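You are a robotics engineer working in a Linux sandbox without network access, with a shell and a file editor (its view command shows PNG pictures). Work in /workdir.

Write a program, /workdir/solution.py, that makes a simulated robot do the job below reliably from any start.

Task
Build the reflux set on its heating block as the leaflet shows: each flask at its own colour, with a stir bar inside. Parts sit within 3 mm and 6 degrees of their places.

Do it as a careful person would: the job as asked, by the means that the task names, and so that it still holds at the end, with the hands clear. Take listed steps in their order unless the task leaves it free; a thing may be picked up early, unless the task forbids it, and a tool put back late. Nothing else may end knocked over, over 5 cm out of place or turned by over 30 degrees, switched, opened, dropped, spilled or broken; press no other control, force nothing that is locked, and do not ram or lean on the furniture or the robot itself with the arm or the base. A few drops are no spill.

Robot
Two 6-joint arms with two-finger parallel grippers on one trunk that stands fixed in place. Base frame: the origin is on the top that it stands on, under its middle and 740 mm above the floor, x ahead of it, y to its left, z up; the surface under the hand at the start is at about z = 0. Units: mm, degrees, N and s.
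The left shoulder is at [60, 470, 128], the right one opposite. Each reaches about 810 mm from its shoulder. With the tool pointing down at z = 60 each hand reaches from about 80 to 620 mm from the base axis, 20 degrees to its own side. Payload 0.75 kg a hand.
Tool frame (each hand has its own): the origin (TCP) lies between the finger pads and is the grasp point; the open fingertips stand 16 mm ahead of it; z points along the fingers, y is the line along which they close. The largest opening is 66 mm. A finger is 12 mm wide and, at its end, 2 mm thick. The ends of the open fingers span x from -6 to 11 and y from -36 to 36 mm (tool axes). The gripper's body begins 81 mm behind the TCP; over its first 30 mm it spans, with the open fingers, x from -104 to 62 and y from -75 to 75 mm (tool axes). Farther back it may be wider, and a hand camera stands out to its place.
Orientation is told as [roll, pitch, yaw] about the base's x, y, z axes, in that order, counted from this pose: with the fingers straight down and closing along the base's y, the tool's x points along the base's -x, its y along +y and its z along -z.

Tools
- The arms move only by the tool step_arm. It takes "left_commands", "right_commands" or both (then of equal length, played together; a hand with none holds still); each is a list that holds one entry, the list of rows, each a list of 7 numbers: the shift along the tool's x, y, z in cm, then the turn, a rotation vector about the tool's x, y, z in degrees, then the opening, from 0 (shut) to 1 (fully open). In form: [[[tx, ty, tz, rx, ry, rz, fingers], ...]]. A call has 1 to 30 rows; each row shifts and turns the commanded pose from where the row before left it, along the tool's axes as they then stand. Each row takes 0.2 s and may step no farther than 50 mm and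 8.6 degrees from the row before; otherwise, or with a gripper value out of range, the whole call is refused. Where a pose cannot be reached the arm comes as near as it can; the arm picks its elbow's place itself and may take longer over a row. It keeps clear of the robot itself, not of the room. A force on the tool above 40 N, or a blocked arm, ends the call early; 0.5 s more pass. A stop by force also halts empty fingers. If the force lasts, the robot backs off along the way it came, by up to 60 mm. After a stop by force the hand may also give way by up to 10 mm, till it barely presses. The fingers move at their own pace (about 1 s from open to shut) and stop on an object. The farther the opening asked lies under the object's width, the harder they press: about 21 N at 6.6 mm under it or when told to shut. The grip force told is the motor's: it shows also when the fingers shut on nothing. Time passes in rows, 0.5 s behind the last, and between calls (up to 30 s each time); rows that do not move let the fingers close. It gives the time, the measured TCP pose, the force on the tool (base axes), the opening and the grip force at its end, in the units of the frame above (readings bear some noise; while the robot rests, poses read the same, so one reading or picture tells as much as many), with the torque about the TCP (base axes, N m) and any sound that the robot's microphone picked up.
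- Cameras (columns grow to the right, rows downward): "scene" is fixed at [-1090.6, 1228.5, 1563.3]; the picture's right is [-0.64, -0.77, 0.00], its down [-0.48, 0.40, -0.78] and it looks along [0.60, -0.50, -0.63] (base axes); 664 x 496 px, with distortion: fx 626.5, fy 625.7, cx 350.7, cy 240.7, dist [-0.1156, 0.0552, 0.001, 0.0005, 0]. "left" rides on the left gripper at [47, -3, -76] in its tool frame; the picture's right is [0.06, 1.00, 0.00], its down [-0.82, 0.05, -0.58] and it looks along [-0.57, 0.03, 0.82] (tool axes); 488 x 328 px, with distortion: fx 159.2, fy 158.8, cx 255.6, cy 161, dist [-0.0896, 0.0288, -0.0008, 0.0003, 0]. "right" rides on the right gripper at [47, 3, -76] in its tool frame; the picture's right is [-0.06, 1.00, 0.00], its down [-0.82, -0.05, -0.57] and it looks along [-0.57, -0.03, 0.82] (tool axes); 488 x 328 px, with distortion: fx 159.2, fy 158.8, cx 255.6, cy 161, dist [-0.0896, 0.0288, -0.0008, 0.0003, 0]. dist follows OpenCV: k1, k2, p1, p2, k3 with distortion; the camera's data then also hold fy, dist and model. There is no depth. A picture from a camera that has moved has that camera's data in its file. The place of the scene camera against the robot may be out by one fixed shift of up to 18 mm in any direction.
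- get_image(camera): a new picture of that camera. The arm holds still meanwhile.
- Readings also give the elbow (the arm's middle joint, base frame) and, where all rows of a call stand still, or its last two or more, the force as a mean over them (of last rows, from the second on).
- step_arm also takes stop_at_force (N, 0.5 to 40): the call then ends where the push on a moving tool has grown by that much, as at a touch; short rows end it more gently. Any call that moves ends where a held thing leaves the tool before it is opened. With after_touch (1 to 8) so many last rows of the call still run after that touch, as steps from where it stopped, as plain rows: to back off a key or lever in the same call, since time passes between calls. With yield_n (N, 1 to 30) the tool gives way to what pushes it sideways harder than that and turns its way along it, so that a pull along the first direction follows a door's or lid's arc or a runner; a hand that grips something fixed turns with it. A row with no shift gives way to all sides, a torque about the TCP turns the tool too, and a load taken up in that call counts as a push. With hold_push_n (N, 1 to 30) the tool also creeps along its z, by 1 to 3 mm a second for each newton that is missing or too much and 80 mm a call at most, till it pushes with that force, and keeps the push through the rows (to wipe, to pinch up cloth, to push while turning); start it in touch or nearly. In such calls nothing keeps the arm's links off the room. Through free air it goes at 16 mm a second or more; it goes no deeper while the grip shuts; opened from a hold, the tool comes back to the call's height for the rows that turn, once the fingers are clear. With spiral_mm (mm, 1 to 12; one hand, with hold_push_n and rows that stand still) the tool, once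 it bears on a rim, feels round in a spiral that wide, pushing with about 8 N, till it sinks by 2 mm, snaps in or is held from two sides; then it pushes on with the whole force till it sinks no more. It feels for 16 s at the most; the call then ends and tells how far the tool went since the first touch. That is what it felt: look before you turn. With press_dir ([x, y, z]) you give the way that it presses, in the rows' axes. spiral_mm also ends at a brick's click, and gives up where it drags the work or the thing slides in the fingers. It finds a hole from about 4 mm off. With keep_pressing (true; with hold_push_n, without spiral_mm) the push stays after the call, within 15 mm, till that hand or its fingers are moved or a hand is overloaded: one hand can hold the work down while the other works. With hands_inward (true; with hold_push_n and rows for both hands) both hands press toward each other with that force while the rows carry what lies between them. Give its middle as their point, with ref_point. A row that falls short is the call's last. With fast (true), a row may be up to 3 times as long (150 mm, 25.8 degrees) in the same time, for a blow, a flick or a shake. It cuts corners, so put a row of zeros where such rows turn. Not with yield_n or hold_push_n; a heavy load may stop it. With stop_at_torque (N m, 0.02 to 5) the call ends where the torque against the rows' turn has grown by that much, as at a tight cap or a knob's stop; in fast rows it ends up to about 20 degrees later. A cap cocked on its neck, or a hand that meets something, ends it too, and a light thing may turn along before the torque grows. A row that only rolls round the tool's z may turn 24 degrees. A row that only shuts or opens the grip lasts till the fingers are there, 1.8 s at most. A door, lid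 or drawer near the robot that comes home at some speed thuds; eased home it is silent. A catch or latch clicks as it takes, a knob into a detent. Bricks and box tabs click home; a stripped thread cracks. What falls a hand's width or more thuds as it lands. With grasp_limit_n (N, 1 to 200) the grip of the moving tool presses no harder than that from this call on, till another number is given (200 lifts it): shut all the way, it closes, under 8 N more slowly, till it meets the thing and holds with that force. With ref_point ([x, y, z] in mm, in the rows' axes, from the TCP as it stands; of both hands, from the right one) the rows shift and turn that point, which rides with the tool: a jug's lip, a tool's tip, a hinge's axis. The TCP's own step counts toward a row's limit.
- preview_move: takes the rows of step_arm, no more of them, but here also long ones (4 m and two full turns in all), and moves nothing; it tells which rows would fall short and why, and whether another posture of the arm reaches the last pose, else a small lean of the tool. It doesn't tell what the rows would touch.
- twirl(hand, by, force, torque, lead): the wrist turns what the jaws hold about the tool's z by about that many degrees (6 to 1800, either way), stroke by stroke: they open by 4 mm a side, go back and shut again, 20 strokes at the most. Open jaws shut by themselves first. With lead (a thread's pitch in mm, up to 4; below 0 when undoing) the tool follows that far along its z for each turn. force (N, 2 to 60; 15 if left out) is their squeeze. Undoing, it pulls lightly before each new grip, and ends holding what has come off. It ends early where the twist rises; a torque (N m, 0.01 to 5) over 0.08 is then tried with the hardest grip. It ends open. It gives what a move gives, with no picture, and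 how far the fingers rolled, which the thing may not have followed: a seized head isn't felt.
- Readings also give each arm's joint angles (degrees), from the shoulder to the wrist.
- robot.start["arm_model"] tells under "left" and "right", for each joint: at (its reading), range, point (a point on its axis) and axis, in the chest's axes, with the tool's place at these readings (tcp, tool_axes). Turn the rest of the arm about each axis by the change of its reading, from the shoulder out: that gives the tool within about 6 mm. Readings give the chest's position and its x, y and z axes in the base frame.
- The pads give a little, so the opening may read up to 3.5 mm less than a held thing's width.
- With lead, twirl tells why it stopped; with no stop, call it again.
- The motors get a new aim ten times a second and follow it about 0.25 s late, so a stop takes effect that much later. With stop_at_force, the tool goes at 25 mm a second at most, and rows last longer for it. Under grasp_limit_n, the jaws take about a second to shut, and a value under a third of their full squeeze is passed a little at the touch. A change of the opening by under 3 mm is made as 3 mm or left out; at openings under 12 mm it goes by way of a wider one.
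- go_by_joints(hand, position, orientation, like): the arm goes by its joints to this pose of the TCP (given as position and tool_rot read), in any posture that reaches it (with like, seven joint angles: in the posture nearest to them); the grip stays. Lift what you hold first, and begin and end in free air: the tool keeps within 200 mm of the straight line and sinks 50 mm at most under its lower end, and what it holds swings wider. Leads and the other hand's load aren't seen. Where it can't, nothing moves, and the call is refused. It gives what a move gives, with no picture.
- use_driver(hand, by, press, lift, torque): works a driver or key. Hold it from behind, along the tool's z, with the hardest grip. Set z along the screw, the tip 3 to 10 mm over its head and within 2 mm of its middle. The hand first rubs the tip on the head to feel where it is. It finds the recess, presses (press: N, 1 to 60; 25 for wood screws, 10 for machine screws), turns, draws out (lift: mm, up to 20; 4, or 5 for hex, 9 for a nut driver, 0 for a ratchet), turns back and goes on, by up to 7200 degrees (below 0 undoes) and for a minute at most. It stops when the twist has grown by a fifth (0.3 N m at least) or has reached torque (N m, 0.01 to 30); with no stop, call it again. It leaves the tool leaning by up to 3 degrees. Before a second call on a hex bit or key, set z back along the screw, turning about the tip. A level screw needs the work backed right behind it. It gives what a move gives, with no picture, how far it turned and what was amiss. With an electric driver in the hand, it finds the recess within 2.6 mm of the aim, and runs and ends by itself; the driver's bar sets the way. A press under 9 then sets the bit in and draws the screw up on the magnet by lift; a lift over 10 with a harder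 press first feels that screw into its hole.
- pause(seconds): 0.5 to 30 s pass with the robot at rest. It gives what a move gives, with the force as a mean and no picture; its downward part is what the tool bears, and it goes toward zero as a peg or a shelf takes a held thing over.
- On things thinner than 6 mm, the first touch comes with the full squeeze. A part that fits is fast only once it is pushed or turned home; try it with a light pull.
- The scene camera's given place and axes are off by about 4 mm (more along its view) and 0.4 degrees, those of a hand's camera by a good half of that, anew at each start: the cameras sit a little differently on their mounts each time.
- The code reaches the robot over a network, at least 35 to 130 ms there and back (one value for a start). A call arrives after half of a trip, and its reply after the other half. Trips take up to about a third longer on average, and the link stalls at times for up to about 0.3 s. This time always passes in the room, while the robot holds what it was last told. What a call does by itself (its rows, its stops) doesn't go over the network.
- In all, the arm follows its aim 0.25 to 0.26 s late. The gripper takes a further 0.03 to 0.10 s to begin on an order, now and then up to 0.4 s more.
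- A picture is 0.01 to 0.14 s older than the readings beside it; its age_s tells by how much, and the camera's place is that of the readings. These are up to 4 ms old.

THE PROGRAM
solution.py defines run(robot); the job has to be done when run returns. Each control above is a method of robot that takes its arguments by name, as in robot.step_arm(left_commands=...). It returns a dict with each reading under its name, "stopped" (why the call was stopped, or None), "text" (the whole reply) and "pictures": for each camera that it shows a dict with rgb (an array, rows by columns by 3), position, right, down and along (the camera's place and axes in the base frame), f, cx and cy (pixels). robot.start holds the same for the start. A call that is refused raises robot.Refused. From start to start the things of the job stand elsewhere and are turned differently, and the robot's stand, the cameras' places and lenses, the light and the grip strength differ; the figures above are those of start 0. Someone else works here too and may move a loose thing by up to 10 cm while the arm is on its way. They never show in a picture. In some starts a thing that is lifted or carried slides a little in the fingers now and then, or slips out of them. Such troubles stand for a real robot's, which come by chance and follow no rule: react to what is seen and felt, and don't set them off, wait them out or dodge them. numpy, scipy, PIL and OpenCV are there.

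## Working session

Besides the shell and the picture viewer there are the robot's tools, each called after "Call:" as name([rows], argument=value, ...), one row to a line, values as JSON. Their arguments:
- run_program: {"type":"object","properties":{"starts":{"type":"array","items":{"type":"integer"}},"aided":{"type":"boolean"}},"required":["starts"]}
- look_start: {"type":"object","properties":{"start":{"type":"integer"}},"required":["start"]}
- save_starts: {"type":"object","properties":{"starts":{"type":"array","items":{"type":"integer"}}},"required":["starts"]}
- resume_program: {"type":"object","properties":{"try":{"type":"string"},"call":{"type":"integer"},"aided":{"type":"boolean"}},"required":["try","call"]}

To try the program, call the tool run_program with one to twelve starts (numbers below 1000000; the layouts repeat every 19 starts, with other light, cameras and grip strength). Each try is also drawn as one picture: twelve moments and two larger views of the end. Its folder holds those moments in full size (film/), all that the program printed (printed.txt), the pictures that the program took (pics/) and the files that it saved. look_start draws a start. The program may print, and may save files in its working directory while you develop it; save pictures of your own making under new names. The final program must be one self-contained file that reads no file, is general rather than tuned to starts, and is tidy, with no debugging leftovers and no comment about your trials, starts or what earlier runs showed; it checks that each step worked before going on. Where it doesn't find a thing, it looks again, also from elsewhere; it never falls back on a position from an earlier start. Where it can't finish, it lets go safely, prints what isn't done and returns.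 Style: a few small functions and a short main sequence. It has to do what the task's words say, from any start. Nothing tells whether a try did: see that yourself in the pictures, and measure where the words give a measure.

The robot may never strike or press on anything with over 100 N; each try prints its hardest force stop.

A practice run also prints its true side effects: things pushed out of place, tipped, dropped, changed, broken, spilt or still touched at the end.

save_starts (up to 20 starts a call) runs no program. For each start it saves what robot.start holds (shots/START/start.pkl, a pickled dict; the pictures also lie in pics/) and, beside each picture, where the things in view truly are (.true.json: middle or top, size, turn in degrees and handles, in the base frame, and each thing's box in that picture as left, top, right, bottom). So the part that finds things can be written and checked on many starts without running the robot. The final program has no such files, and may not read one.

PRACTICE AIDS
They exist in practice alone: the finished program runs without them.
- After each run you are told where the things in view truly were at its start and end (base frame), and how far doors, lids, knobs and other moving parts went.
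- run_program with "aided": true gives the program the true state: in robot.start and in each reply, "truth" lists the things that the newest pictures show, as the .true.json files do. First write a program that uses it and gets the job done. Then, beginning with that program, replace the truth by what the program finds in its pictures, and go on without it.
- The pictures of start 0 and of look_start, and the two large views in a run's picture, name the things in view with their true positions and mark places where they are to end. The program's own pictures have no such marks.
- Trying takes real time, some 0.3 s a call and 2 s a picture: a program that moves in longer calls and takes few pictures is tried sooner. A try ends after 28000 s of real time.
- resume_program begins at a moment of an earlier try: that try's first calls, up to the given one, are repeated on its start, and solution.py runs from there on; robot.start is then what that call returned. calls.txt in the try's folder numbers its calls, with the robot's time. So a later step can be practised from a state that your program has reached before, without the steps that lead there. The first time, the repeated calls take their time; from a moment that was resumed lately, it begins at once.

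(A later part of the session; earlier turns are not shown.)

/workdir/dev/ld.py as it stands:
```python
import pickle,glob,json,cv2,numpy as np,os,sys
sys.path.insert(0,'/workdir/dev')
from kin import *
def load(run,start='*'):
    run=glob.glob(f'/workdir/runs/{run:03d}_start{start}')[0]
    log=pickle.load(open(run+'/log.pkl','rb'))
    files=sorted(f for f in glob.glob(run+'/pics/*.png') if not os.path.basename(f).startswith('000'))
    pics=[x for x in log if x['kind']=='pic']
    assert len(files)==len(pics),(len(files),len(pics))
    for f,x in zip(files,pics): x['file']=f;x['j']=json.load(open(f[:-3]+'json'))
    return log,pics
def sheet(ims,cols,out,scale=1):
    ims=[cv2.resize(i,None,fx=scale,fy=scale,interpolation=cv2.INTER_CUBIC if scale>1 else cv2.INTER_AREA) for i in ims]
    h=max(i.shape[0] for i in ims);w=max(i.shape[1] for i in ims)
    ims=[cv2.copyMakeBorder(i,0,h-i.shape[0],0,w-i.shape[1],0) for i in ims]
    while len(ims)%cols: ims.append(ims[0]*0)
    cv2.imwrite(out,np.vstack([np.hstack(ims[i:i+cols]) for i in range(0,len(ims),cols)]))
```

```bash
cd /workdir; cat src/g_*.py src/h_*.py src/i_*.py src/j_*.py; cat dev/x4.py
```

```text
# ---------------------------------------------------------------- what is known of the table

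UNSEEN = ROBOT + [box(np.eye(4), (-150, -600, 0), (700, 600, 135)), box(np.eye(4), (480, -600, 0), (700, 600, 280))]
PATCHES = (300, 70), (450, 70), (450, 250), (430, 430), (280, 450), (300, 260), (160, 330), (10, 270), (30, 140), (160, 130)
COUNTS = {**dict.fromkeys(FLASKS.values(), 1), THERMOMETER: 1, CONDENSER: 3, TUBE: 3, BAR: 3}


class Bench:
    """The arms, the fixed things, the loose parts and the parts that are built in."""

    def __init__(self, robot):
        self.arms = [Arm(robot, "left", 1), Arm(robot, "right", -1)]
        self.block, self.fixtures, self.sockets = None, UNSEEN, []
        self.loose, self.built = [], []

    def things(self, without=None):
        return self.fixtures + [solid for part in self.loose + self.built if part is not without for solid in part.solids()]

    def solids(self, arm):
        """All that an arm has to keep clear of."""
        other = next(a for a in self.arms if a is not arm)
        centres, radii = arm_balls(other, other.joints, OPEN)
        bulk = [drum(pose(c), -r - 15, r + 15, r + 40) for c, r in zip(centres[::-2], radii[::-2]) if r > 25]
        return self.things() + bulk + [drum(other.tool, -100, 20, 85)]

    def park(self, arm):
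        if effort(arm.joints, parking(arm)) > 5:
            travel(arm, parking(arm), self.solids(arm))

    def make_way(self, arm):
        self.park(next(a for a in self.arms if a is not arm))

    def go(self, arm, joints):
        self.make_way(arm)
        travel(arm, joints, self.solids(arm))

    def peer(self, arm, point, earlier=(), **options):
        """A view of a point, from a direction unlike those of the earlier views."""
        self.make_way(arm)
        self.go(arm, viewpoint(arm, point, self.solids(arm), earlier, **options))
        return arm.look()


def sight_block(bench, arm):
    """Views of the block from many sides, with its pose in each."""
    views, sightings = [], []
    for x, y in product((270, 170, 370), (50, -70, 170)):
        views.append(bench.peer(arm, np.array([x, y, BLOCK_TOP]), ranges=(160, 200), leans=(0, 15)))
        frame = find_block(views[-1])
        if frame is not None:
            break
    else:
        raise Failed("the block was not found")
    sightings.append((views[-1], frame))
    for k in range(16):
        point = at(frame, (0, (-40, 30)[k % 2], BLOCK_TOP))
        views.append(bench.peer(arm, point, views, ranges=(120, 150, 190), leans=(-20, 0, 20, 35, 50)))
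        seen = find_block(views[-1])
        if seen is not None:
            sightings.append((views[-1], seen))
        if len(sightings) == 9:
            return sightings
    raise Failed(f"the {arm.name} camera does not see the block well")


def survey(bench, arm):
    """Views of the arm's half of the table, two of each patch."""
    views = []
    for x, y in PATCHES:
        point, pair = np.array([x, y * arm.side, 20]), []
        for _ in range(2):
            pair.append(bench.peer(arm, point, pair, ranges=(170, 210, 250), leans=(0, 15, 30)))
        views += pair
    return views


def take_stock(bench, views):
    """Finds the parts that are neither built in nor known to be loose somewhere."""
    for kind, count in COUNTS.items():
        missing = count - sum(part.kind is kind for part in bench.loose + bench.built)
        if missing:
            bench.loose += search(kind, missing, views, bench.things(), bench.sockets)
    for part in bench.loose: print("  loose", part.kind.name, part.middle, "%.0f %.2f" % (tilt_of(part.frame), part.share))  #D


def explore(bench):
    """Calibrates the arms on the block and finds everything else on the table."""
    sightings, views = [], []
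    for arm in bench.arms:
        sightings += sight_block(bench, arm)
        views += survey(bench, arm)
    bench.block = calibrate(bench.arms, sightings)
    views += [view for view, _ in sightings]
    for view in views:
        view.correct()
    bench.fixtures, bench.sockets = find_fixtures(views, bench.block)
    take_stock(bench, views)


# ---------------------------------------------------------------- choosing a grasp

APPROACH = 45
HEADINGS = np.arange(0, 360, 10)
DETOUR, NEVER = 20, 99  # the costs of having to set a part aside and take it anew, and of what cannot be done
Grasp = namedtuple("Grasp", "cost hold opening tool frame", defaults=[None] * 4)


def awkwardness(arm, tools, moves, solids, opening):
    """A cost for each tool pose, from how tight it is there and after each (rise, step back)."""
    joints = arm.solve(np.array([shift(Z, rise) @ tools @ shift(Z, -back) for rise, back in moves]))
    costs = strain(joints).max(0)
    gaps = room(arm, joints[:, costs < NEVER], solids, opening).min(0)
    costs[costs < NEVER] += ((12 - gaps).clip(0) / 4) ** 2 + NEVER * (gaps < 1)
    return costs


def placings(arm, grip, width, frame, solids):
    """Tool poses that bring a part, held so, to a pose, and their costs."""
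    tools = frame @ spin(Z, HEADINGS) @ inv(grip)
    return tools, awkwardness(arm, tools, ((0, 0), (0, 20), (0, APPROACH), (20, 0), (45, 0)), solids, width + 14)


def takings(part, hold):
    """Tool poses that take a hold of a part, the part's pose for each, and costs for slant and for a shallow bite."""
    tilt, (x, y, _) = tilt_of(part.frame), part.frame[:3, 2]
    frames = pose(part.frame[:3, 3]) @ spin(Z, np.degrees(np.arctan2(y, x))) @ spin(Y, tilt)
    frames = frames @ spin(Z, HEADINGS if tilt < 60 else np.arange(-36, 37, 12))
    if part.kind is BAR and tilt > 60:
        frames = np.concatenate([frames, frames @ pose(BAR.length * Z, 180 * Y)])
    tools = frames @ hold.tool
    tips = carry(tools, np.array([(x, y * (hold.width / 2 + 4), 16) for x in (-5, 8) for y in (1, -1)]))
    back = (1.2 - tips[..., 2].min(1)).clip(0) / (-tools[:, 2, 2]).clip(0.1)
    costs = (hold.bite + back - 13).clip(0) ** 2 / 5 + NEVER * (hold.bite + back > 17.5) + 10 * np.abs(tools[:, 2, 1])
    hand = hand_balls(hold.width)
    pinched = (distance(part.solids(), carry(tools, hand[:, :3])) - hand[:, 3]).min(1) < -1.5
    return tools @ shift(Z, -back), frames, costs + NEVER * pinched


def best_grasp(bench, arm, part, seat):
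    """The best way to take a part, if possible so that it can be brought straight to its seat."""
    best, others = Grasp(NEVER), bench.things(without=part)
    for hold in part.kind.holds:
        tools, frames, costs = takings(part, hold)
        joints = arm.solve(tools)
        costs += hold.cost + effort(arm.joints, joints) / 200
        hopeful = costs + strain(joints) < best.cost
        if not hopeful.any():
            continue
        tools, frames, costs, joints = tools[hopeful], frames[hopeful], costs[hopeful], joints[hopeful]
        places, placing = placings(arm, inv(hold.tool), hold.width, seat.frame, others)
        costs += (placing + effort(joints[:, None], arm.solve(places)) / 150).min(1).clip(0, DETOUR)
        for spare, extra in ((26, 0), (14, 0.5), (8, 2)):
            moves = (0, 0), (0, 20), (0, APPROACH), (15, 0), (35, 0)
            total = costs + extra + awkwardness(arm, tools, moves, others, hold.width + spare)
            k = total.argmin()
            if total[k] < best.cost:
                best = Grasp(total[k], hold, hold.width + spare, tools[k], frames[k])
    return best


# ---------------------------------------------------------------- picking and placing

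class Seat:
    """A place in the set: what belongs there, the part that bears it, its foot's point in that part, and its depth."""

    def __init__(self, kind, host, point, depth):
        self.kind, self.host, self.point, self.depth = kind, host, point, depth

    @property
    def frame(self):
        return pose(at(self.host.frame, self.point))


def measure(bench, part, views):
    """Finds a loose part anew in close views, near the place where it was; forgets it if it is gone."""
    kind, others = part.kind, bench.things(without=part)
    frame, share = fit(kind, part.frame, views, stance_slack(part.frame), others)
    print(f"   measure {share:.2f} moved {Part(kind, frame).middle - part.middle}")  #D
    if share < 1.2 * kind.sure:
        stance = min(kind.stances, key=lambda stance: abs(stance[0] - tilt_of(part.frame)))
        again = lock_on(kind, stance, at(part.frame, stance[3] * Z), views, others, 16)
        frame, share = max((frame, share), again, key=lambda pair: pair[1])
        print(f"   again {share:.2f} moved {Part(kind, frame).middle - part.middle}")  #D
    if share < kind.sure:
        bench.loose.remove(part)
        raise Failed(f"the {kind.name} is no longer where it was")
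    part.frame = frame


def check_hold(arm):
    if not -5 < arm.gap - arm.hold.width < 3:
        raise Failed(f"the {arm.load.kind.name} is not in the fingers")


def reach_for(bench, arm, part, seat):
    """Looks at a part closely and brings the open fingers round it. Gives the hold and the tool pose aimed at."""
    views = []
    arm.opening = OPEN
    for _ in range(2):
        views.append(bench.peer(arm, part.middle, views, leans=(15, 30, 45) if tilt_of(part.frame) < 30 else (-15, 5, 25)))
    measure(bench, part, views)
    grasp = best_grasp(bench, arm, part, seat)
    if grasp.cost >= NEVER:
        raise Failed(f"the {part.kind.name} cannot be gripped")
    print(f"   grasp {grasp.cost:.1f} w {grasp.hold.width}/{grasp.opening} lean {180 - tilt_of(grasp.hold.tool):.0f} {grasp.tool[:3, 2]} view {len(LOG['views'])}")  #D
    arm.fingers(grasp.opening)
    bench.go(arm, arm.solve(grasp.tool @ shift(Z, -APPROACH)))
    arm.slide(grasp.tool @ shift(Z, -24))
    last, others = arm.look(), bench.things(without=part)
    print(f"   last {fit(part.kind, grasp.frame, [last], stance_slack(grasp.frame), others)[1]:.2f}", end="")  #D
    if fit(part.kind, grasp.frame, [last], stance_slack(grasp.frame), others)[1] < 0.6 * part.kind.sure:
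        raise Failed(f"the {part.kind.name} is not in front of the fingers")
    part.frame = fit(part.kind, grasp.frame, views + [last], stance_slack(grasp.frame), others)[0]
    tool = part.frame @ inv(grasp.frame) @ grasp.tool
    arm.close_in(tool, grasp.hold.bite * Z, tool[:3, 2], (14, 6, 0))
    if (inv(tool) @ arm.tool)[2, 3] < -0.7:
        arm.close_in(tool, grasp.hold.bite * Z, tool[:3, 2], (-0.3,))
    return grasp.hold, tool


def pick(bench, arm, part, seat):
    arm.hold, tool = reach_for(bench, arm, part, seat)
    error = inv(arm.tool) @ tool
    arm.fingers(0)
    bench.loose.remove(part)
    arm.load, arm.grip = part, pose(error[:3, 3] * (1, 0, 1), turn_of(error) * Y) @ inv(tool) @ part.frame
    print(f" err {error[:3, 3]} {turn_of(error)} gap {arm.gap}")  #D
    check_hold(arm)
    arm.slide(shift(Z, 35) @ arm.tool, 10)
    check_hold(arm)


def measure_grip(arm, views):
    """Finds how the load sits in the fingers: as it was gripped, unless it plainly shows that it has slid."""
    kind, views, pads = arm.load.kind, [view.from_hand() for view in views], shift(Z, arm.hold.bite)
    grip, share = fit(kind, arm.grip, views, (0.15, 0.3, 0.15, 0.2, 3, 0.2), axes=pads)
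    slid = max((fit(kind, pads @ pose(drop * arm.grip[:3, 2], pivot * Y) @ inv(pads) @ arm.grip, views, (3, 0.3, 3, 0.2, 4, 0.2), axes=pads)
                for drop, pivot in ((0, 0), (-7, 0), (0, 8), (0, -8))), key=lambda pair: pair[1])
    print(f"   grip {share:.2f} {grip[:3, 3] - arm.grip[:3, 3]} {turn_of(grip @ inv(arm.grip))[1]:.1f} loose {slid[1]:.2f} {slid[0][:3, 3] - arm.grip[:3, 3]} {turn_of(slid[0] @ inv(arm.grip))[1]:.1f}")  #D
    arm.grip = slid[0] if slid[1] > max(kind.sure, share + 0.25) else grip


def hover(bench, arm, seat):
    """Brings the load over its seat, looking at that from both sides on the way. Gives the views."""
    tools, costs = placings(arm, arm.grip, arm.hold.width, seat.frame, bench.things())
    joints = arm.solve(shift(Z, seat.depth + 25) @ tools)
    costs += effort(arm.joints, joints) / 150
    if costs.min() >= NEVER:
        raise Failed(f"the {seat.kind.name} cannot be brought to its place")
    best = costs.argmin()
    free = (room(arm, joints, bench.things()) > 8) & (strain(joints) < 2) & (effort(joints, joints[best]) < 45)
    sides = [[k % len(free) for k in range(best + 4 * side, best, -side) if free[k % len(free)]] for side in (1, -1)]
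    print(f"   place {costs.min():.1f} {tools[best][:3, 2]} {joints[best].round()} sides {[s[:1] for s in sides]} {best} view {len(LOG['views'])}")  #D
    views = []
    for k in sorted((side[0] for side in sides if side), key=lambda k: effort(arm.joints, joints[k])) + [best]:
        bench.go(arm, joints[k])
        views.append(arm.look())
    return views


def insert(bench, arm, seat):
    """Lowers the load into its seat; where it stays on the rim, lifts it, looks again and tries a little to one side."""
    kind, host, views = seat.kind, seat.host, hover(bench, arm, seat)
    ahead = unit(arm.tool[:3, 2] * (1, 1, 0))
    for forward, sideways in ((0, 0), (0, 0), (1.3, 0), (-1.3, 0), (0, 1.2), (0, -1.2), (2.6, 0), (-2.6, 0)):
        check_hold(arm)
        measure_grip(arm, views[-1:])
        others = [solid for part in bench.built if part is not host for solid in part.solids()]
        frame, share = fit(host.kind, host.frame, views, (1.5, 1.5, 0.5, 0.2, 0.2, 0.2), others + Part(kind, arm.tool @ arm.grip).solids())
        target = pose(at(frame, seat.point) + forward * ahead + sideways * np.cross(Z, ahead))
        print(f"   host {share:.2f} moved {at(frame, seat.point) - at(host.frame, seat.point)}", end="")  #D
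        tool = target @ spin(Z, turn_of(arm.tool @ arm.grip)[2]) @ inv(arm.grip)
        arm.slide(shift(Z, seat.depth + 14) @ tool)
        arm.close_in(shift(Z, seat.depth) @ tool, arm.grip[:3, 3], -Z, (10, 6.5, 3.5))
        height = (arm.tool - tool)[2, 3]
        arm.lower(height + (0 if kind is BAR else 8), 8 if kind in FLASKS.values() else 5)
        print(f" left {(arm.tool - tool) @ arm.grip[:, 3]}")  #D
        arm.look()  #D
        if (arm.tool - tool)[2, 3] < max(seat.depth / 3, 2):
            return
        arm.slide(shift(Z, seat.depth + 22) @ tool)
        views.append(arm.look())
    raise Failed(f"the {kind.name} does not go into its place")


def let_go(arm):
    """Opens the fingers and draws them back. Gives the part, with the pose in which it was left."""
    part, arm.load = arm.load, None
    part.frame = arm.tool @ arm.grip
    arm.fingers(arm.hold.width + 14)
    arm.slide(arm.tool @ shift(Z, -APPROACH), 12)
    return part


def free_spot(bench, arm, seat):
    """A tool pose that lays the load on a free spot of the table from which it is easily taken for its seat."""
    kind, best, things = arm.load.kind, (3 * NEVER, None), bench.things()
    spots = combinations(range(100, 481, 30), range(-400, 431, 30), [15]).T
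    spots = spots[np.argsort(norm(spots - at(arm.tool, 0 * Z), axis=1) / 12 - distance(things, spots).clip(0, 110))]
    tilt, foot, _, _ = kind.stances[0]
    for tried, (spot, heading) in enumerate(product(spots[:24:3], range(0, 360, 45))):
        frame = pose(spot * (1, 1, 0)) @ spin(Z, heading) @ pose((-kind.length / 2 * np.sin(np.radians(tilt)), 0, foot), tilt * Y)
        tools, costs = placings(arm, arm.grip, arm.hold.width, frame, things)
        costs += 10 * np.abs(tools[:, 2, 1]) + effort(arm.joints, arm.solve(tools)) / 150
        if costs.min() < min(NEVER, best[0]):
            onward = min(best_grasp(bench, other, Part(kind, frame), seat).cost for other in bench.arms)
            best = min(best, (costs.min() + onward, tools[costs.argmin()]), key=lambda pair: pair[0])
        if best[0] < 6 + tried / 3:
            break
    if best[1] is None:
        raise Failed(f"there is no free spot for the {kind.name}")
    return best[1]


def set_aside(bench, arm, seat):
    tool = free_spot(bench, arm, seat)
    print(f"   aside {Part(seat.kind, tool @ arm.grip).middle} {tool[:3, 2]}")  #D
    bench.go(arm, arm.solve(shift(Z, 40) @ tool))
    arm.slide(shift(Z, 10) @ tool)
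    arm.lower(16, 3)
    bench.loose.append(let_go(arm))


def inspect(bench, arm, seat, part):
    """Checks from three sides that a part sits in its seat; if not, it counts as loose or as lost."""
    kind, others, views = part.kind, bench.things(), [arm.look()]
    bench.loose.append(part)
    arm.opening = OPEN
    if kind is BAR:
        bench.peer(arm, at(seat.host.frame, 68 * Z), leans=(-11.3,), ranges=(0, 15, 30, 50))
        bench.loose.remove(part)
        part.frame = seat.host.frame
        return
    if kind in FLASKS.values(): bench.peer(arm, at(part.frame, 68 * Z), leans=(-11.3,), ranges=(0, 15, 30, 50))  #D
    for _ in range(2):
        views.append(bench.peer(arm, at(part.frame, (kind.length - 25) * Z), views, leans=(15, 30, 45)))
    part.frame, share = max((fit(kind, frame, views, (3, 3, 3, 3, 3, 0.1), others) for frame in (seat.frame, part.frame)),
                            key=lambda pair: pair[1])
    print(f"   inspect {share:.2f} foot {(part.frame - seat.frame)[:3, 3]} tilt {tilt_of(part.frame):.1f}")  #D
    if share < kind.sure:
        bench.loose.remove(part)
        raise Failed(f"the {kind.name} is not seen in its place")
    if norm((part.frame - seat.frame)[:3, 3]) > 3 or tilt_of(part.frame) > 5:
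        raise Failed(f"the {kind.name} does not sit right")
    bench.loose.remove(part)


# ---------------------------------------------------------------- the job

def recover(bench, seat):
    """Leaves both hands empty and in free air."""
    for arm in bench.arms:
        if arm.load and arm.gap > arm.hold.width - 5:
            set_aside(bench, arm, seat)
        elif arm.load:
            arm.load = None
        if room(arm, arm.joints[None], bench.things())[0] < 15:
            arm.slide(arm.tool @ shift(Z, -30))


def bring(bench, seat):
    """Takes the handiest part of the seat's kind and puts it in, or lays it down better. Gives it once it is in."""
    if not any(part.kind is seat.kind for part in bench.loose):
        take_stock(bench, [view for arm in bench.arms for view in survey(bench, arm)])
    choices = [(arm, part) for arm in bench.arms for part in bench.loose if part.kind is seat.kind]
    if not choices:
        raise Failed(f"no {seat.kind.name} was found")
    arm, part = min(choices, key=lambda choice: best_grasp(bench, *choice, seat).cost)
    print(f"{arm.robot.t:.0f} {part.kind.name} {arm.name} {part.middle} view {len(LOG['views'])} call {arm.robot.n}")  #D
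    pick(bench, arm, part, seat)
    if placings(arm, arm.grip, arm.hold.width, seat.frame, bench.things())[1].min() > DETOUR:
        return set_aside(bench, arm, seat)
    insert(bench, arm, seat)
    inspect(bench, arm, seat, let_go(arm))
    bench.built.append(part)
    return part


def install(bench, seat):
    for _ in range(7):
        try:
            part = bring(bench, seat)
            if part:
                return part
        except Failed as trouble:
            print(f"Trying again, since {trouble}.")
            recover(bench, seat)
    raise Failed(f"a {seat.kind.name} could not be built in")


def build(bench):
    block = Part(BLOCK, bench.block)
    flasks = [install(bench, Seat(FLASKS[colour], block, (0, y, WELL_FLOOR), 16)) for colour, y in WELLS.items()]
    for host in flasks:
        install(bench, Seat(BAR, host, 65 * Z, 3))
    install(bench, Seat(THERMOMETER, block, (0, PROBE_HOLE, 37), 25))
    condensers = [install(bench, Seat(CONDENSER, host, 48 * Z, 20)) for host in flasks]
    for host in condensers:
        install(bench, Seat(TUBE, host, 101 * Z, 19))


def run(robot):
    bench = Bench(robot)
    LOG["bench"] = bench  #D
    try:
        explore(bench)
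        build(bench)
        print("The reflux set is built.")
    except Failed as trouble:
        print(f"Stopped, since {trouble}.")
    for arm in bench.arms:
        bench.park(arm)
from rec import *
def run(robot):
    robot=Rec(robot);t=time.time()
    try: sol.run(robot)
    finally:
        save();print('END t',robot.t,'views',len(LOG['views']),'calls',robot.n,'real %.0f'%(time.time()-t),' '*1500)
```

```bash
cd /workdir; cat dev/rec.py dev/dv.py; cat runs/016_start213/printed.txt | cut -c1-200
```

```text
"dev recorder: logs views/moves for offline study"
import pickle,time,numpy as np,sol
np.set_printoptions(precision=2,suppress=True,linewidth=190)
LOG=sol.LOG
class Rec:
    def __init__(s,robot): s.r=robot;s.start=robot.start;s.Refused=robot.Refused;s.t=0;s.n=0;s.truth=robot.start.get('truth')
    def __getattr__(s,k):
        f=getattr(s.r,k)
        def g(**kw):
            r=f(**kw);s.n+=1;s.t=r.get('t',s.t);s.last=r
            if r.get('truth'): s.truth=r['truth']
            if k!='get_image' and (r['stopped'] or 'short' in r['text'].split('truth')[0]): print('!!',s.t,r['stopped'],[l for l in r['text'].split('\n') if 'short' in l and 'truth' not in l and 'stir' not in l][:2])
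            return r
        return g
_look=sol.Arm.look
def look(a):
    v=_look(a);v.n=len(LOG['views']);p=a.robot.last['pictures'][a.name]
    LOG['views'].append(dict(h=a.name,motors=a.motors,gap=a.gap,t=a.robot.t,call=a.robot.n,truth=a.robot.last.get('truth'),j={k:x for k,x in p.items() if k!='rgb'},load=a.load and a.load.kind.name,grip=a.grip))
    return v
sol.Arm.look=look
_send=sol.Arm.send
def send(a,aims,*k):
    try: _send(a,aims,*k)
    finally: LOG['moves'].append((a.name,a.robot.t,len(aims),a.aim,a.motors,a.sag.copy(),a.robot.last.get(a.name+'_wrist_force'),a.gap))
sol.Arm.send=send
_adopt=sol.Arm.adopt
def adopt(a,e): _adopt(a,e);LOG['cal_'+a.name]=e.copy()
sol.Arm.adopt=adopt
def note(*a): LOG['notes'].append(a)
def save():
    b=LOG.pop('bench',None)
    if b: LOG.update(block=b.block,fixtures=b.fixtures,built=[(p.kind.name,p.frame) for p in b.built],loose=[(p.kind.name,p.frame) for p in b.loose])
    pickle.dump(LOG,open('log.pkl','wb'))
sol.trace=lambda *a: LOG['notes'].append((len(LOG['views']),*a))
from ld import load,sheet,glob,pickle,json,os,ik,SIDE
import sol,time
from sol import *
from scipy.optimize import least_squares
np.set_printoptions(precision=2,suppress=True,linewidth=190)
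class FA(Arm):
    def __init__(s,h,e=None): s.name=h;s.side=SIDE[h];s.adopt(np.zeros(17) if e is None else e);s.load=None
def newrun(run,start='*',cal=True):
    d=glob.glob(f'/workdir/runs/{run:03d}_start{start}')[0];L=pickle.load(open(d+'/log.pkl','rb'))
    files=sorted((f for f in glob.glob(d+'/pics/*.png') if not os.path.basename(f).startswith('000')),key=lambda f:int(os.path.basename(f).split('_')[0]))
    A={h:FA(h,L['cal_'+h] if cal else None) for h in SIDE};L['arms']=A;L['dir']=d
    def view(i):
        x=L['views'][i];a=A[x['h']];a.motors=x['motors'];a.gap=x['gap'];v=View(a,{**x['j'],'rgb':cv2.imread(files[i])[...,::-1]});v.n=i;v.file=files[i];v.x=x;return v
    L['view']=view
    return L
def raw(v,sc=1): 
    im=cv2.resize(cv2.imread(v.file)[::-1,::-1],None,fx=sc,fy=sc,interpolation=cv2.INTER_AREA if sc<1 else cv2.INTER_CUBIC);cv2.putText(im,str(v.n),(4,16),0,.6,(0,255,255),1);return im
def oldview(A,x):
    h=x['cam'];A[h].motors=ik(h,x['p'],x['R'],False);return View(A[h],{**x['j'],'rgb':cv2.imread(x['file'])[...,::-1]})
def overlay(v,shape,T,sc=6,pad=12,found=True,size=None):
    P,u,n,w=match(v,shape,T,2);E=v.project(carry(T,shape.edges(carry(inv(T),v.camera[:3,3][None])[0])[0]))
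    c=v.project(carry(T,np.array([shape.middle*0,shape.middle*2])));E=np.r_[E,c];E=E[(E>-999).all(1)]
    if not len(E): return np.zeros((8,8,3),np.uint8)
    lo=np.clip(E.min(0)-pad,0,[480,320]).astype(int);hi=np.clip(E.max(0)+pad,lo+8,[488,328]).astype(int)
    if size: sc=size/max(hi-lo)
    im=np.uint8(np.clip(v.rgb[lo[1]:hi[1],lo[0]:hi[0],::-1]*125,0,255));o=cv2.resize(im,None,fx=sc,fy=sc,interpolation=cv2.INTER_CUBIC)
    if len(P) and found is not None:
      for a,b,ww in zip(v.project(carry(T,P)),u,w):
        f=lambda a:tuple(((a-lo+.5)*sc*8-4).astype(int))
        cv2.circle(o,f(a),9,(0,255,0) if ww>0 else (0,0,255),-1,cv2.LINE_AA,3)
        if ww>0 and found: cv2.line(o,f(a),f(b),(0,255,255),1,cv2.LINE_AA,3)
    return o[::-1,::-1]
def layout(s):
    L=newrun(10 if s<10 else 11,190+s);L['V']=[L['view'](i) for i in range(len(L['views']))];return L
TRUTH=json.load(open('/workdir/dev/truth.json'))
def true_things(s,block=None):
    "name, pose (middle; z axis = part axis) in the calibrated frame"
    M=np.eye(4)
    if block is not None: M=block@inv(pose((np.round((block[0,3]-8)/50)*50+8,np.round((block[1,3]-13)/50)*50+13,0)))
    out=[]
    for t in TRUTH[str(s%19)]:
        F=M@pose(t['centre'])@spin(Z,t['yaw']-90)@spin(Y,t['tilt'])
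        if not any(n==t['name'] and norm(F[:3,3]-G[:3,3])<12 for n,G in out): out.append((t['name'],F))
    return out
def kind_of(n): return None if 'stand' in n or 'leaf' in n or 'block' in n else FLASKS[n.split('-')[0]] if 'flask' in n else BAR if 'bar' in n else CONDENSER if 'cond' in n else TUBE if 'tube' in n else THERMOMETER
def true_solids(s,B,cond=False):
    D=dict(true_things(s,B));S=ROBOT+[box(B,*c) for c in BLOCK_BULK]
    F=D['reflux leaflet']@spin(Z,180)@pose((-96,0,-133));S.append(box(F@pose((0,0,4),29*Y),(0,-215,-20),(150,215,300)))
    for n,l,h in(('guard tube stand',188,34),('stir bar stand',132,14),('condenser stand',177,30))[:2+cond]: S+=stand(D[n]@shift(Z,-h/2),l,h)
    return S
  loose red flask [432.95 255.62  33.72] 0 0.78
  loose blue flask [369.61 395.77  33.05] 0 0.83
  loose green flask [354.64 321.44  33.22] 0 0.80
  loose thermometer [ 298.42 -375.55    8.69] 76 0.61
  loose condenser [ 434.72 -240.82   69.73] 0 0.72
  loose condenser [ 432.2  -185.87   69.08] 0 0.60
  loose condenser [ 430.02 -130.87   69.45] 0 0.59
  loose guard tube [468.96  -9.39  33.81] 0 0.69
  loose guard tube [260.84 -61.97  33.34] 0 0.51
  loose guard tube [ 169.63 -279.58   35.92] 0 0.45
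  loose stir bar [141.86 350.16   4.04] 90 0.94
  loose stir bar [267.33 444.64   4.43] 90 0.81
  loose stir bar [289.28 281.6    4.3 ] 90 0.77
242 red flask left [432.95 255.62  33.72] view 64 call 149
   measure 0.74 moved [-0.04 -0.51 -0.52]
   grasp 0.2 w 19/45 lean 40 [-0.18 -0.62 -0.77] view 66
   last 0.74 err [ 0.07  0.13 -0.16] [ 0.29 -0.1   0.  ] gap 17.7
   place 0.1 [-0.49 -0.41 -0.77] [  30.   12.   97.   37.   87. -117.] sides [[26], [18]] 22 view 67
   grip 0.66 [ 1.3  -0.33 -1.21] 1.7 loose 0.73 [ 0.74 -0.29 -1.7 ] 0.4
   host 0.78 moved [-0.05  0.03 -0.16] left [-0.01 -1.91 -0.12  0.  ]
   inspect 0.69 foot [ 0.72 -0.9   0.28] tilt 0.1
330 blue flask left [369.61 395.77  33.05] view 75 call 193
   measure 0.74 moved [-0.25 -0.22  0.41]
   grasp 0.4 w 19/45 lean 40 [-0.35 -0.54 -0.76] view 77
   last 0.80 err [ 0.49 -0.21  0.36] [0.03 0.08 0.33] gap 18.0
   place 0.3 [-0.56 -0.32 -0.77] [  39.   23.   80.   37.   93. -115.] sides [[25], [17]] 21 view 78
   grip 0.69 [ 1.6   0.01 -1.35] 1.9 loose 0.81 [ 0.78 -0.02 -1.46] 0.0
   host 0.80 moved [ 0.14 -0.06  0.07] left [ 0.08 -0.92 12.1   0.  ]
   grip 0.69 [-0.18  0.19  0.13] -0.2 loose 0.80 [-0.87  0.17 -0.13] -1.8
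   host 0.80 moved [ 0.14 -0.06  0.08] left [ 0.19 -1.23 12.01  0.  ]
   grip 0.67 [-0.82 -0.06  0.49] -0.8 loose 0.79 [-0.95 -0.08 -0.43] -1.3
   host 0.80 moved [ 0.11 -0.07  0.1 ] left [ 0.15 -1.41 -0.39  0.  ]
   inspect 0.74 foot [ 0.02 -1.08  0.2 ] tilt 0.1
416 green flask left [354.64 321.44  33.22] view 90 call 259
   measure 0.72 moved [-0.34 -0.31  0.14]
   grasp 0.4 w 19/45 lean 40 [-0.38 -0.53 -0.76] view 92
   last 0.72 err [ 0.46  0.72 -0.14] [ 0.13 -0.09  0.23] gap 17.7
   place 0.3 [-0.11 -0.63 -0.77] [ 47.  11.  98.  40.  51. -73.] sides [[30], [22]] 26 view 93
   grip 0.51 [-1.81  0.18  1.4 ] -2.1 loose 0.82 [-0.95  0.22 -1.79] -0.8
   host 0.91 moved [-0.06  0.11  0.23] left [-0.73 -3.25 12.45  0.  ]
   grip 0.85 [ 2.06  0.28 -1.85] 2.7 loose 0.85 [ 1.99  0.26 -1.89] 2.4
   host 0.90 moved [-0.14  0.18  0.19] left [ 1.05 -2.12  0.49  0.  ]
   inspect 0.67 foot [ 0.49 -1.18 -0.07] tilt 0.1
491 stir bar left [267.33 444.64   4.43] view 103 call 314
   measure 1.00 moved [-0.39 -0.38 -1.09]
   grasp 5.2 w 8/22 lean 85 [ 0.07 -0.06 -1.  ] view 105
   last 0.82 err [ 0.34 -0.14  0.25] [ 0.08 -0.14  0.01] gap 6.5
   place 2.0 [ 1.    0.   -0.09] [ 83.   9. 133. -93.  82. 142.] sides [[4], [34]] 0 view 106
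   grip 0.28 [-0.01  0.09 -0.06] 0.2 loose 0.42 [-0.76  0.05 -1.73] 8.2
   host 0.63 moved [ 0.44  0.11 -0.19] left [-0.24  0.01 -1.09  0.  ]
558 stir bar left [289.28 281.6    4.3 ] view 112 call 351
   measure 0.95 moved [ 0.23 -0.03 -0.38]
   grasp 5.3 w 8/22 lean 65 [-0.42 -0.08 -0.9 ] view 114
   last 0.80 err [-0.28 -0.93 -0.52] [-0.45  0.22  0.37] gap 6.5
   place 0.5 [-0.45 -0.79 -0.42] [  29.   14.  105.   67.   79. -118.] sides [[28], [20]] 24 view 115
   grip 0.40 [-0.18  0.09  0.27] -0.8 loose 0.38 [-0.66  0.08  1.28] -0.4
   host 0.63 moved [ 0.05  0.08 -0.11] left [ 0.33 -0.55 -0.19  0.  ]
616 stir bar left [141.86 350.16   4.04] view 121 call 387
   measure 0.98 moved [-0.48  0.07 -1.02]
   grasp 27.4 w 8/22 lean 115 [ 0.04  0.42 -0.91] view 123
   last 0.70 err [ 0.32 -0.1   0.19] [ 0.05  0.29 -0.28] gap 6.5
   aside [130. 230.   4.] [ 0.43  0.   -0.9 ]
667 stir bar left [130.53 229.46   2.92] view 124 call 413
   measure 0.93 moved [ 0.4  -0.36  0.11]
   grasp 3.4 w 8/34 lean 85 [-0.09 -0.   -1.  ] view 126
   last 0.88 err [ 0.15  0.12 -0.16] [ 0.21 -0.28  0.14] gap 6.5
   place 1.9 [ 0.98 -0.17 -0.09] [ 84.  22. 110. -97.  75. 133.] sides [[2], [32]] 35 view 127
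   grip 0.12 [-0.01 -0.04  0.15] -0.5 loose 0.50 [-1.61 -0.02 -1.99] 8.0
   host 0.56 moved [0.23 0.13 0.19] left [-0.22 -0.27 -0.36  0.  ]
721 thermometer right [ 298.42 -375.55    8.69] view 133 call 448
   measure 0.00 moved [0. 0. 0.]
   again 0.07 moved [18.41 -5.79 -0.03]
Trying again, since the thermometer is no longer where it was.
  loose condenser [ 434.72 -240.82   69.73] 0 0.72
  loose condenser [ 432.2  -185.87   69.08] 0 0.60
  loose condenser [ 430.02 -130.87   69.45] 0 0.59
  loose guard tube [468.96  -9.39  33.81] 0 0.69
  loose guard tube [260.84 -61.97  33.34] 0 0.51
  loose guard tube [ 169.63 -279.58   35.92] 0 0.45
  loose thermometer [ 344.92 -394.66    9.45] 76 0.64
862 thermometer right [ 344.92 -394.66    9.45] view 175 call 536
   measure 0.63 moved [-1.2   0.06 -2.02]
   grasp 0.5 w 28/54 lean 55 [-0.31  0.21 -0.93] view 177
   last 0.58 err [ 0.43  0.59 -1.24] [-0.07  0.4   0.13] gap 25.8
   place 0.5 [-0.28  0.77 -0.57] [ 47.  20.  96.  64.  55. -99.] sides [[15], [8]] 11 view 178
   grip 0.55 [-0.15  0.28  0.42] -0.4 loose 0.71 [ 0.96  0.22 -0.24] 3.0
   host 0.69 moved [-0.59 -0.27 -0.75] left [0.52 2.86 1.19 0.  ]
   inspect 0.59 foot [0.12 1.18 0.04] tilt 1.4
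929 condenser right [ 430.02 -130.87   69.45] view 185 call 581
   measure 0.62 moved [-0.37  0.28  0.14]
   grasp 0.5 w 28/54 lean 45 [ 0.37 -0.61 -0.7 ] view 187
   last 0.57 err [ 0.1  -0.33  0.3 ] [0.18 1.27 0.63] gap 26.5
   place 0.4 [ 0.36  0.63 -0.69] [ 73.  46.  33. -11.  56.  15.] sides [[9], [5]] 6 view 188
   grip 0.73 [ 0.68 -0.32 -0.71] 0.8 loose 0.84 [ 0.59 -0.31  2.59] 0.2
   host 0.58 moved [ 0.12  0.16 -0.68] left [ 0.98 -0.6   0.27  0.  ]
   inspect 0.69 foot [ 0.93  0.83 -1.29] tilt 0.3
986 condenser right [ 432.2  -185.87   69.08] view 195 call 624
   measure 0.73 moved [-0.22  0.43  0.41]
   grasp 0.4 w 28/54 lean 45 [ 0.57 -0.42 -0.7 ] view 197
   last 0.30 err [-1.6   0.05 -0.94] [ 0.1  -0.4   0.08] gap 26.5
   place 0.3 [ 0.54  0.45 -0.71] [ 76.  32.  57. -30.  56.  45.] sides [[8], [2]] 4 view 198
   grip 0.69 [ 1.24 -0.08 -1.24] 1.5 loose 0.76 [ 0.76 -0.03  3.  ] 0.2
   host 0.56 moved [ 0.12  0.27 -1.08] left [-0.32 -0.    0.94  0.  ]
   inspect 0.66 foot [ 0.12  0.44 -0.51] tilt 0.4
1049 condenser right [ 434.72 -240.82   69.73] view 205 call 670
   measure 0.68 moved [ 0.02  1.17 -0.37]
   grasp 0.4 w 28/54 lean 45 [-0.28  0.65 -0.71] view 207
   last 0.25 err [0.39 0.99 0.18] [-0.19  0.4   0.05] gap 26.9
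   place 0.3 [-0.24  0.67 -0.7 ] [ 53.  25.  70.  42.  64. -69.] sides [[14], [7]] 11 view 208
   grip 0.79 [-1.8  -0.25  1.76] -2.0 loose 0.88 [-1.65 -0.24  0.6 ] -0.5
   host 0.50 moved [ 0.75 -0.55 -0.17] left [-1.32  1.46 -1.07  0.  ]
   inspect 0.63 foot [-0.14  0.56 -0.52] tilt 0.3
1109 guard tube left [468.96  -9.39  33.81] view 215 call 714
   measure 0.64 moved [-0.56 -0.67 -0.48]
   grasp 0.7 w 22/48 lean 55 [ 0.07 -0.82 -0.57] view 217
   last 0.77 err [-0.17  0.86 -0.44] [-0.12 -0.61  0.01] gap 20.4
   place 0.3 [-0.52 -0.62 -0.58] [  24.    6.   87.   53.  101. -102.] sides [[27], [21]] 23 view 218
   grip 0.52 [-1.09 -0.09  1.4 ] -2.5 loose 0.57 [-0.79 -0.06 -0.46] 2.3
   host 0.56 moved [-0.07 -1.12  0.01] left [-2.37 -3.91 -0.01  0.  ]
   inspect 0.64 foot [-0.96 -2.99  0.17] tilt 1.6
Trying again, since the guard tube does not sit right.
1177 guard tube left [303.16 181.21 228.14] view 225 call 758
   measure 0.58 moved [ 0.17  0.24 -0.03]
   grasp 0.3 w 22/48 lean 55 [ 0.64  0.49 -0.59] view 227
   last 0.73 err [ 1.12 -0.97 -0.52] [-0.12 -0.83  0.23] gap 20.4
   place 0.0 [ 0.7   0.41 -0.59] [ 74.   5.  88. -53.  99. 101.] sides [[5], [35]] 3 view 228
   grip 0.57 [-1.41  0.27  1.95] -3.3 loose 0.65 [-1.06  0.24  0.75] 1.3
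   host 0.58 moved [ 0.28 -0.96  0.3 ] left [3.18 0.82 0.08 0.  ]
   inspect 0.58 foot [ 2.01 -0.33  0.8 ] tilt 2.7
1232 guard tube right [260.84 -61.97  33.34] view 235 call 799
   measure 0.64 moved [-0.36 -0.13 -0.03]
   grasp 0.7 w 22/48 lean 55 [-0.07  0.82 -0.57] view 237
   last 0.71 err [-0.65 -0.31 -0.17] [-0.18 -0.63 -0.15] gap 20.4
   place 0.5 [ 0.    0.81 -0.58] [ 61.  25.  60.  32.  49. -41.] sides [[11], [5]] 9 view 238
   grip 0.30 [ 0.35  0.09 -0.61] 1.0 loose 0.43 [-3.45 -0.06  3.87] -6.3
   host 0.67 moved [ 0.16  0.78 -0.47] left [-1.63  1.9   0.49  0.  ]
   inspect 0.71 foot [ 0.27  2.8  -0.62] tilt 1.8
1305 guard tube right [ 169.63 -279.58   35.92] view 245 call 848
   measure 0.56 moved [-0.57  0.42 -0.81]
   grasp 0.7 w 22/48 lean 55 [-0.82  0.14 -0.56] view 247
   last 0.77 err [ 0.64  0.05 -0.43] [-0.02  0.13 -0.06] gap 20.4
   place 0.4 [-0.14  0.81 -0.57] [ 53.  16.  74.  46.  56. -62.] sides [[13], [7]] 10 view 248
   grip 0.54 [-0.46 -0.05  0.77] -1.2 loose 0.58 [ 0.19 -0.07 -1.2 ] 4.5
   host 0.55 moved [ 0.55 -0.33  0.24] left [-1.91  2.17 -0.09  0.  ]
   inspect 0.66 foot [ 1.39  1.54 -0.11] tilt 2.3
The reflux set is built.
END t 1381.2 views 255 calls 898 real 631                                                                                                                                                               
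```

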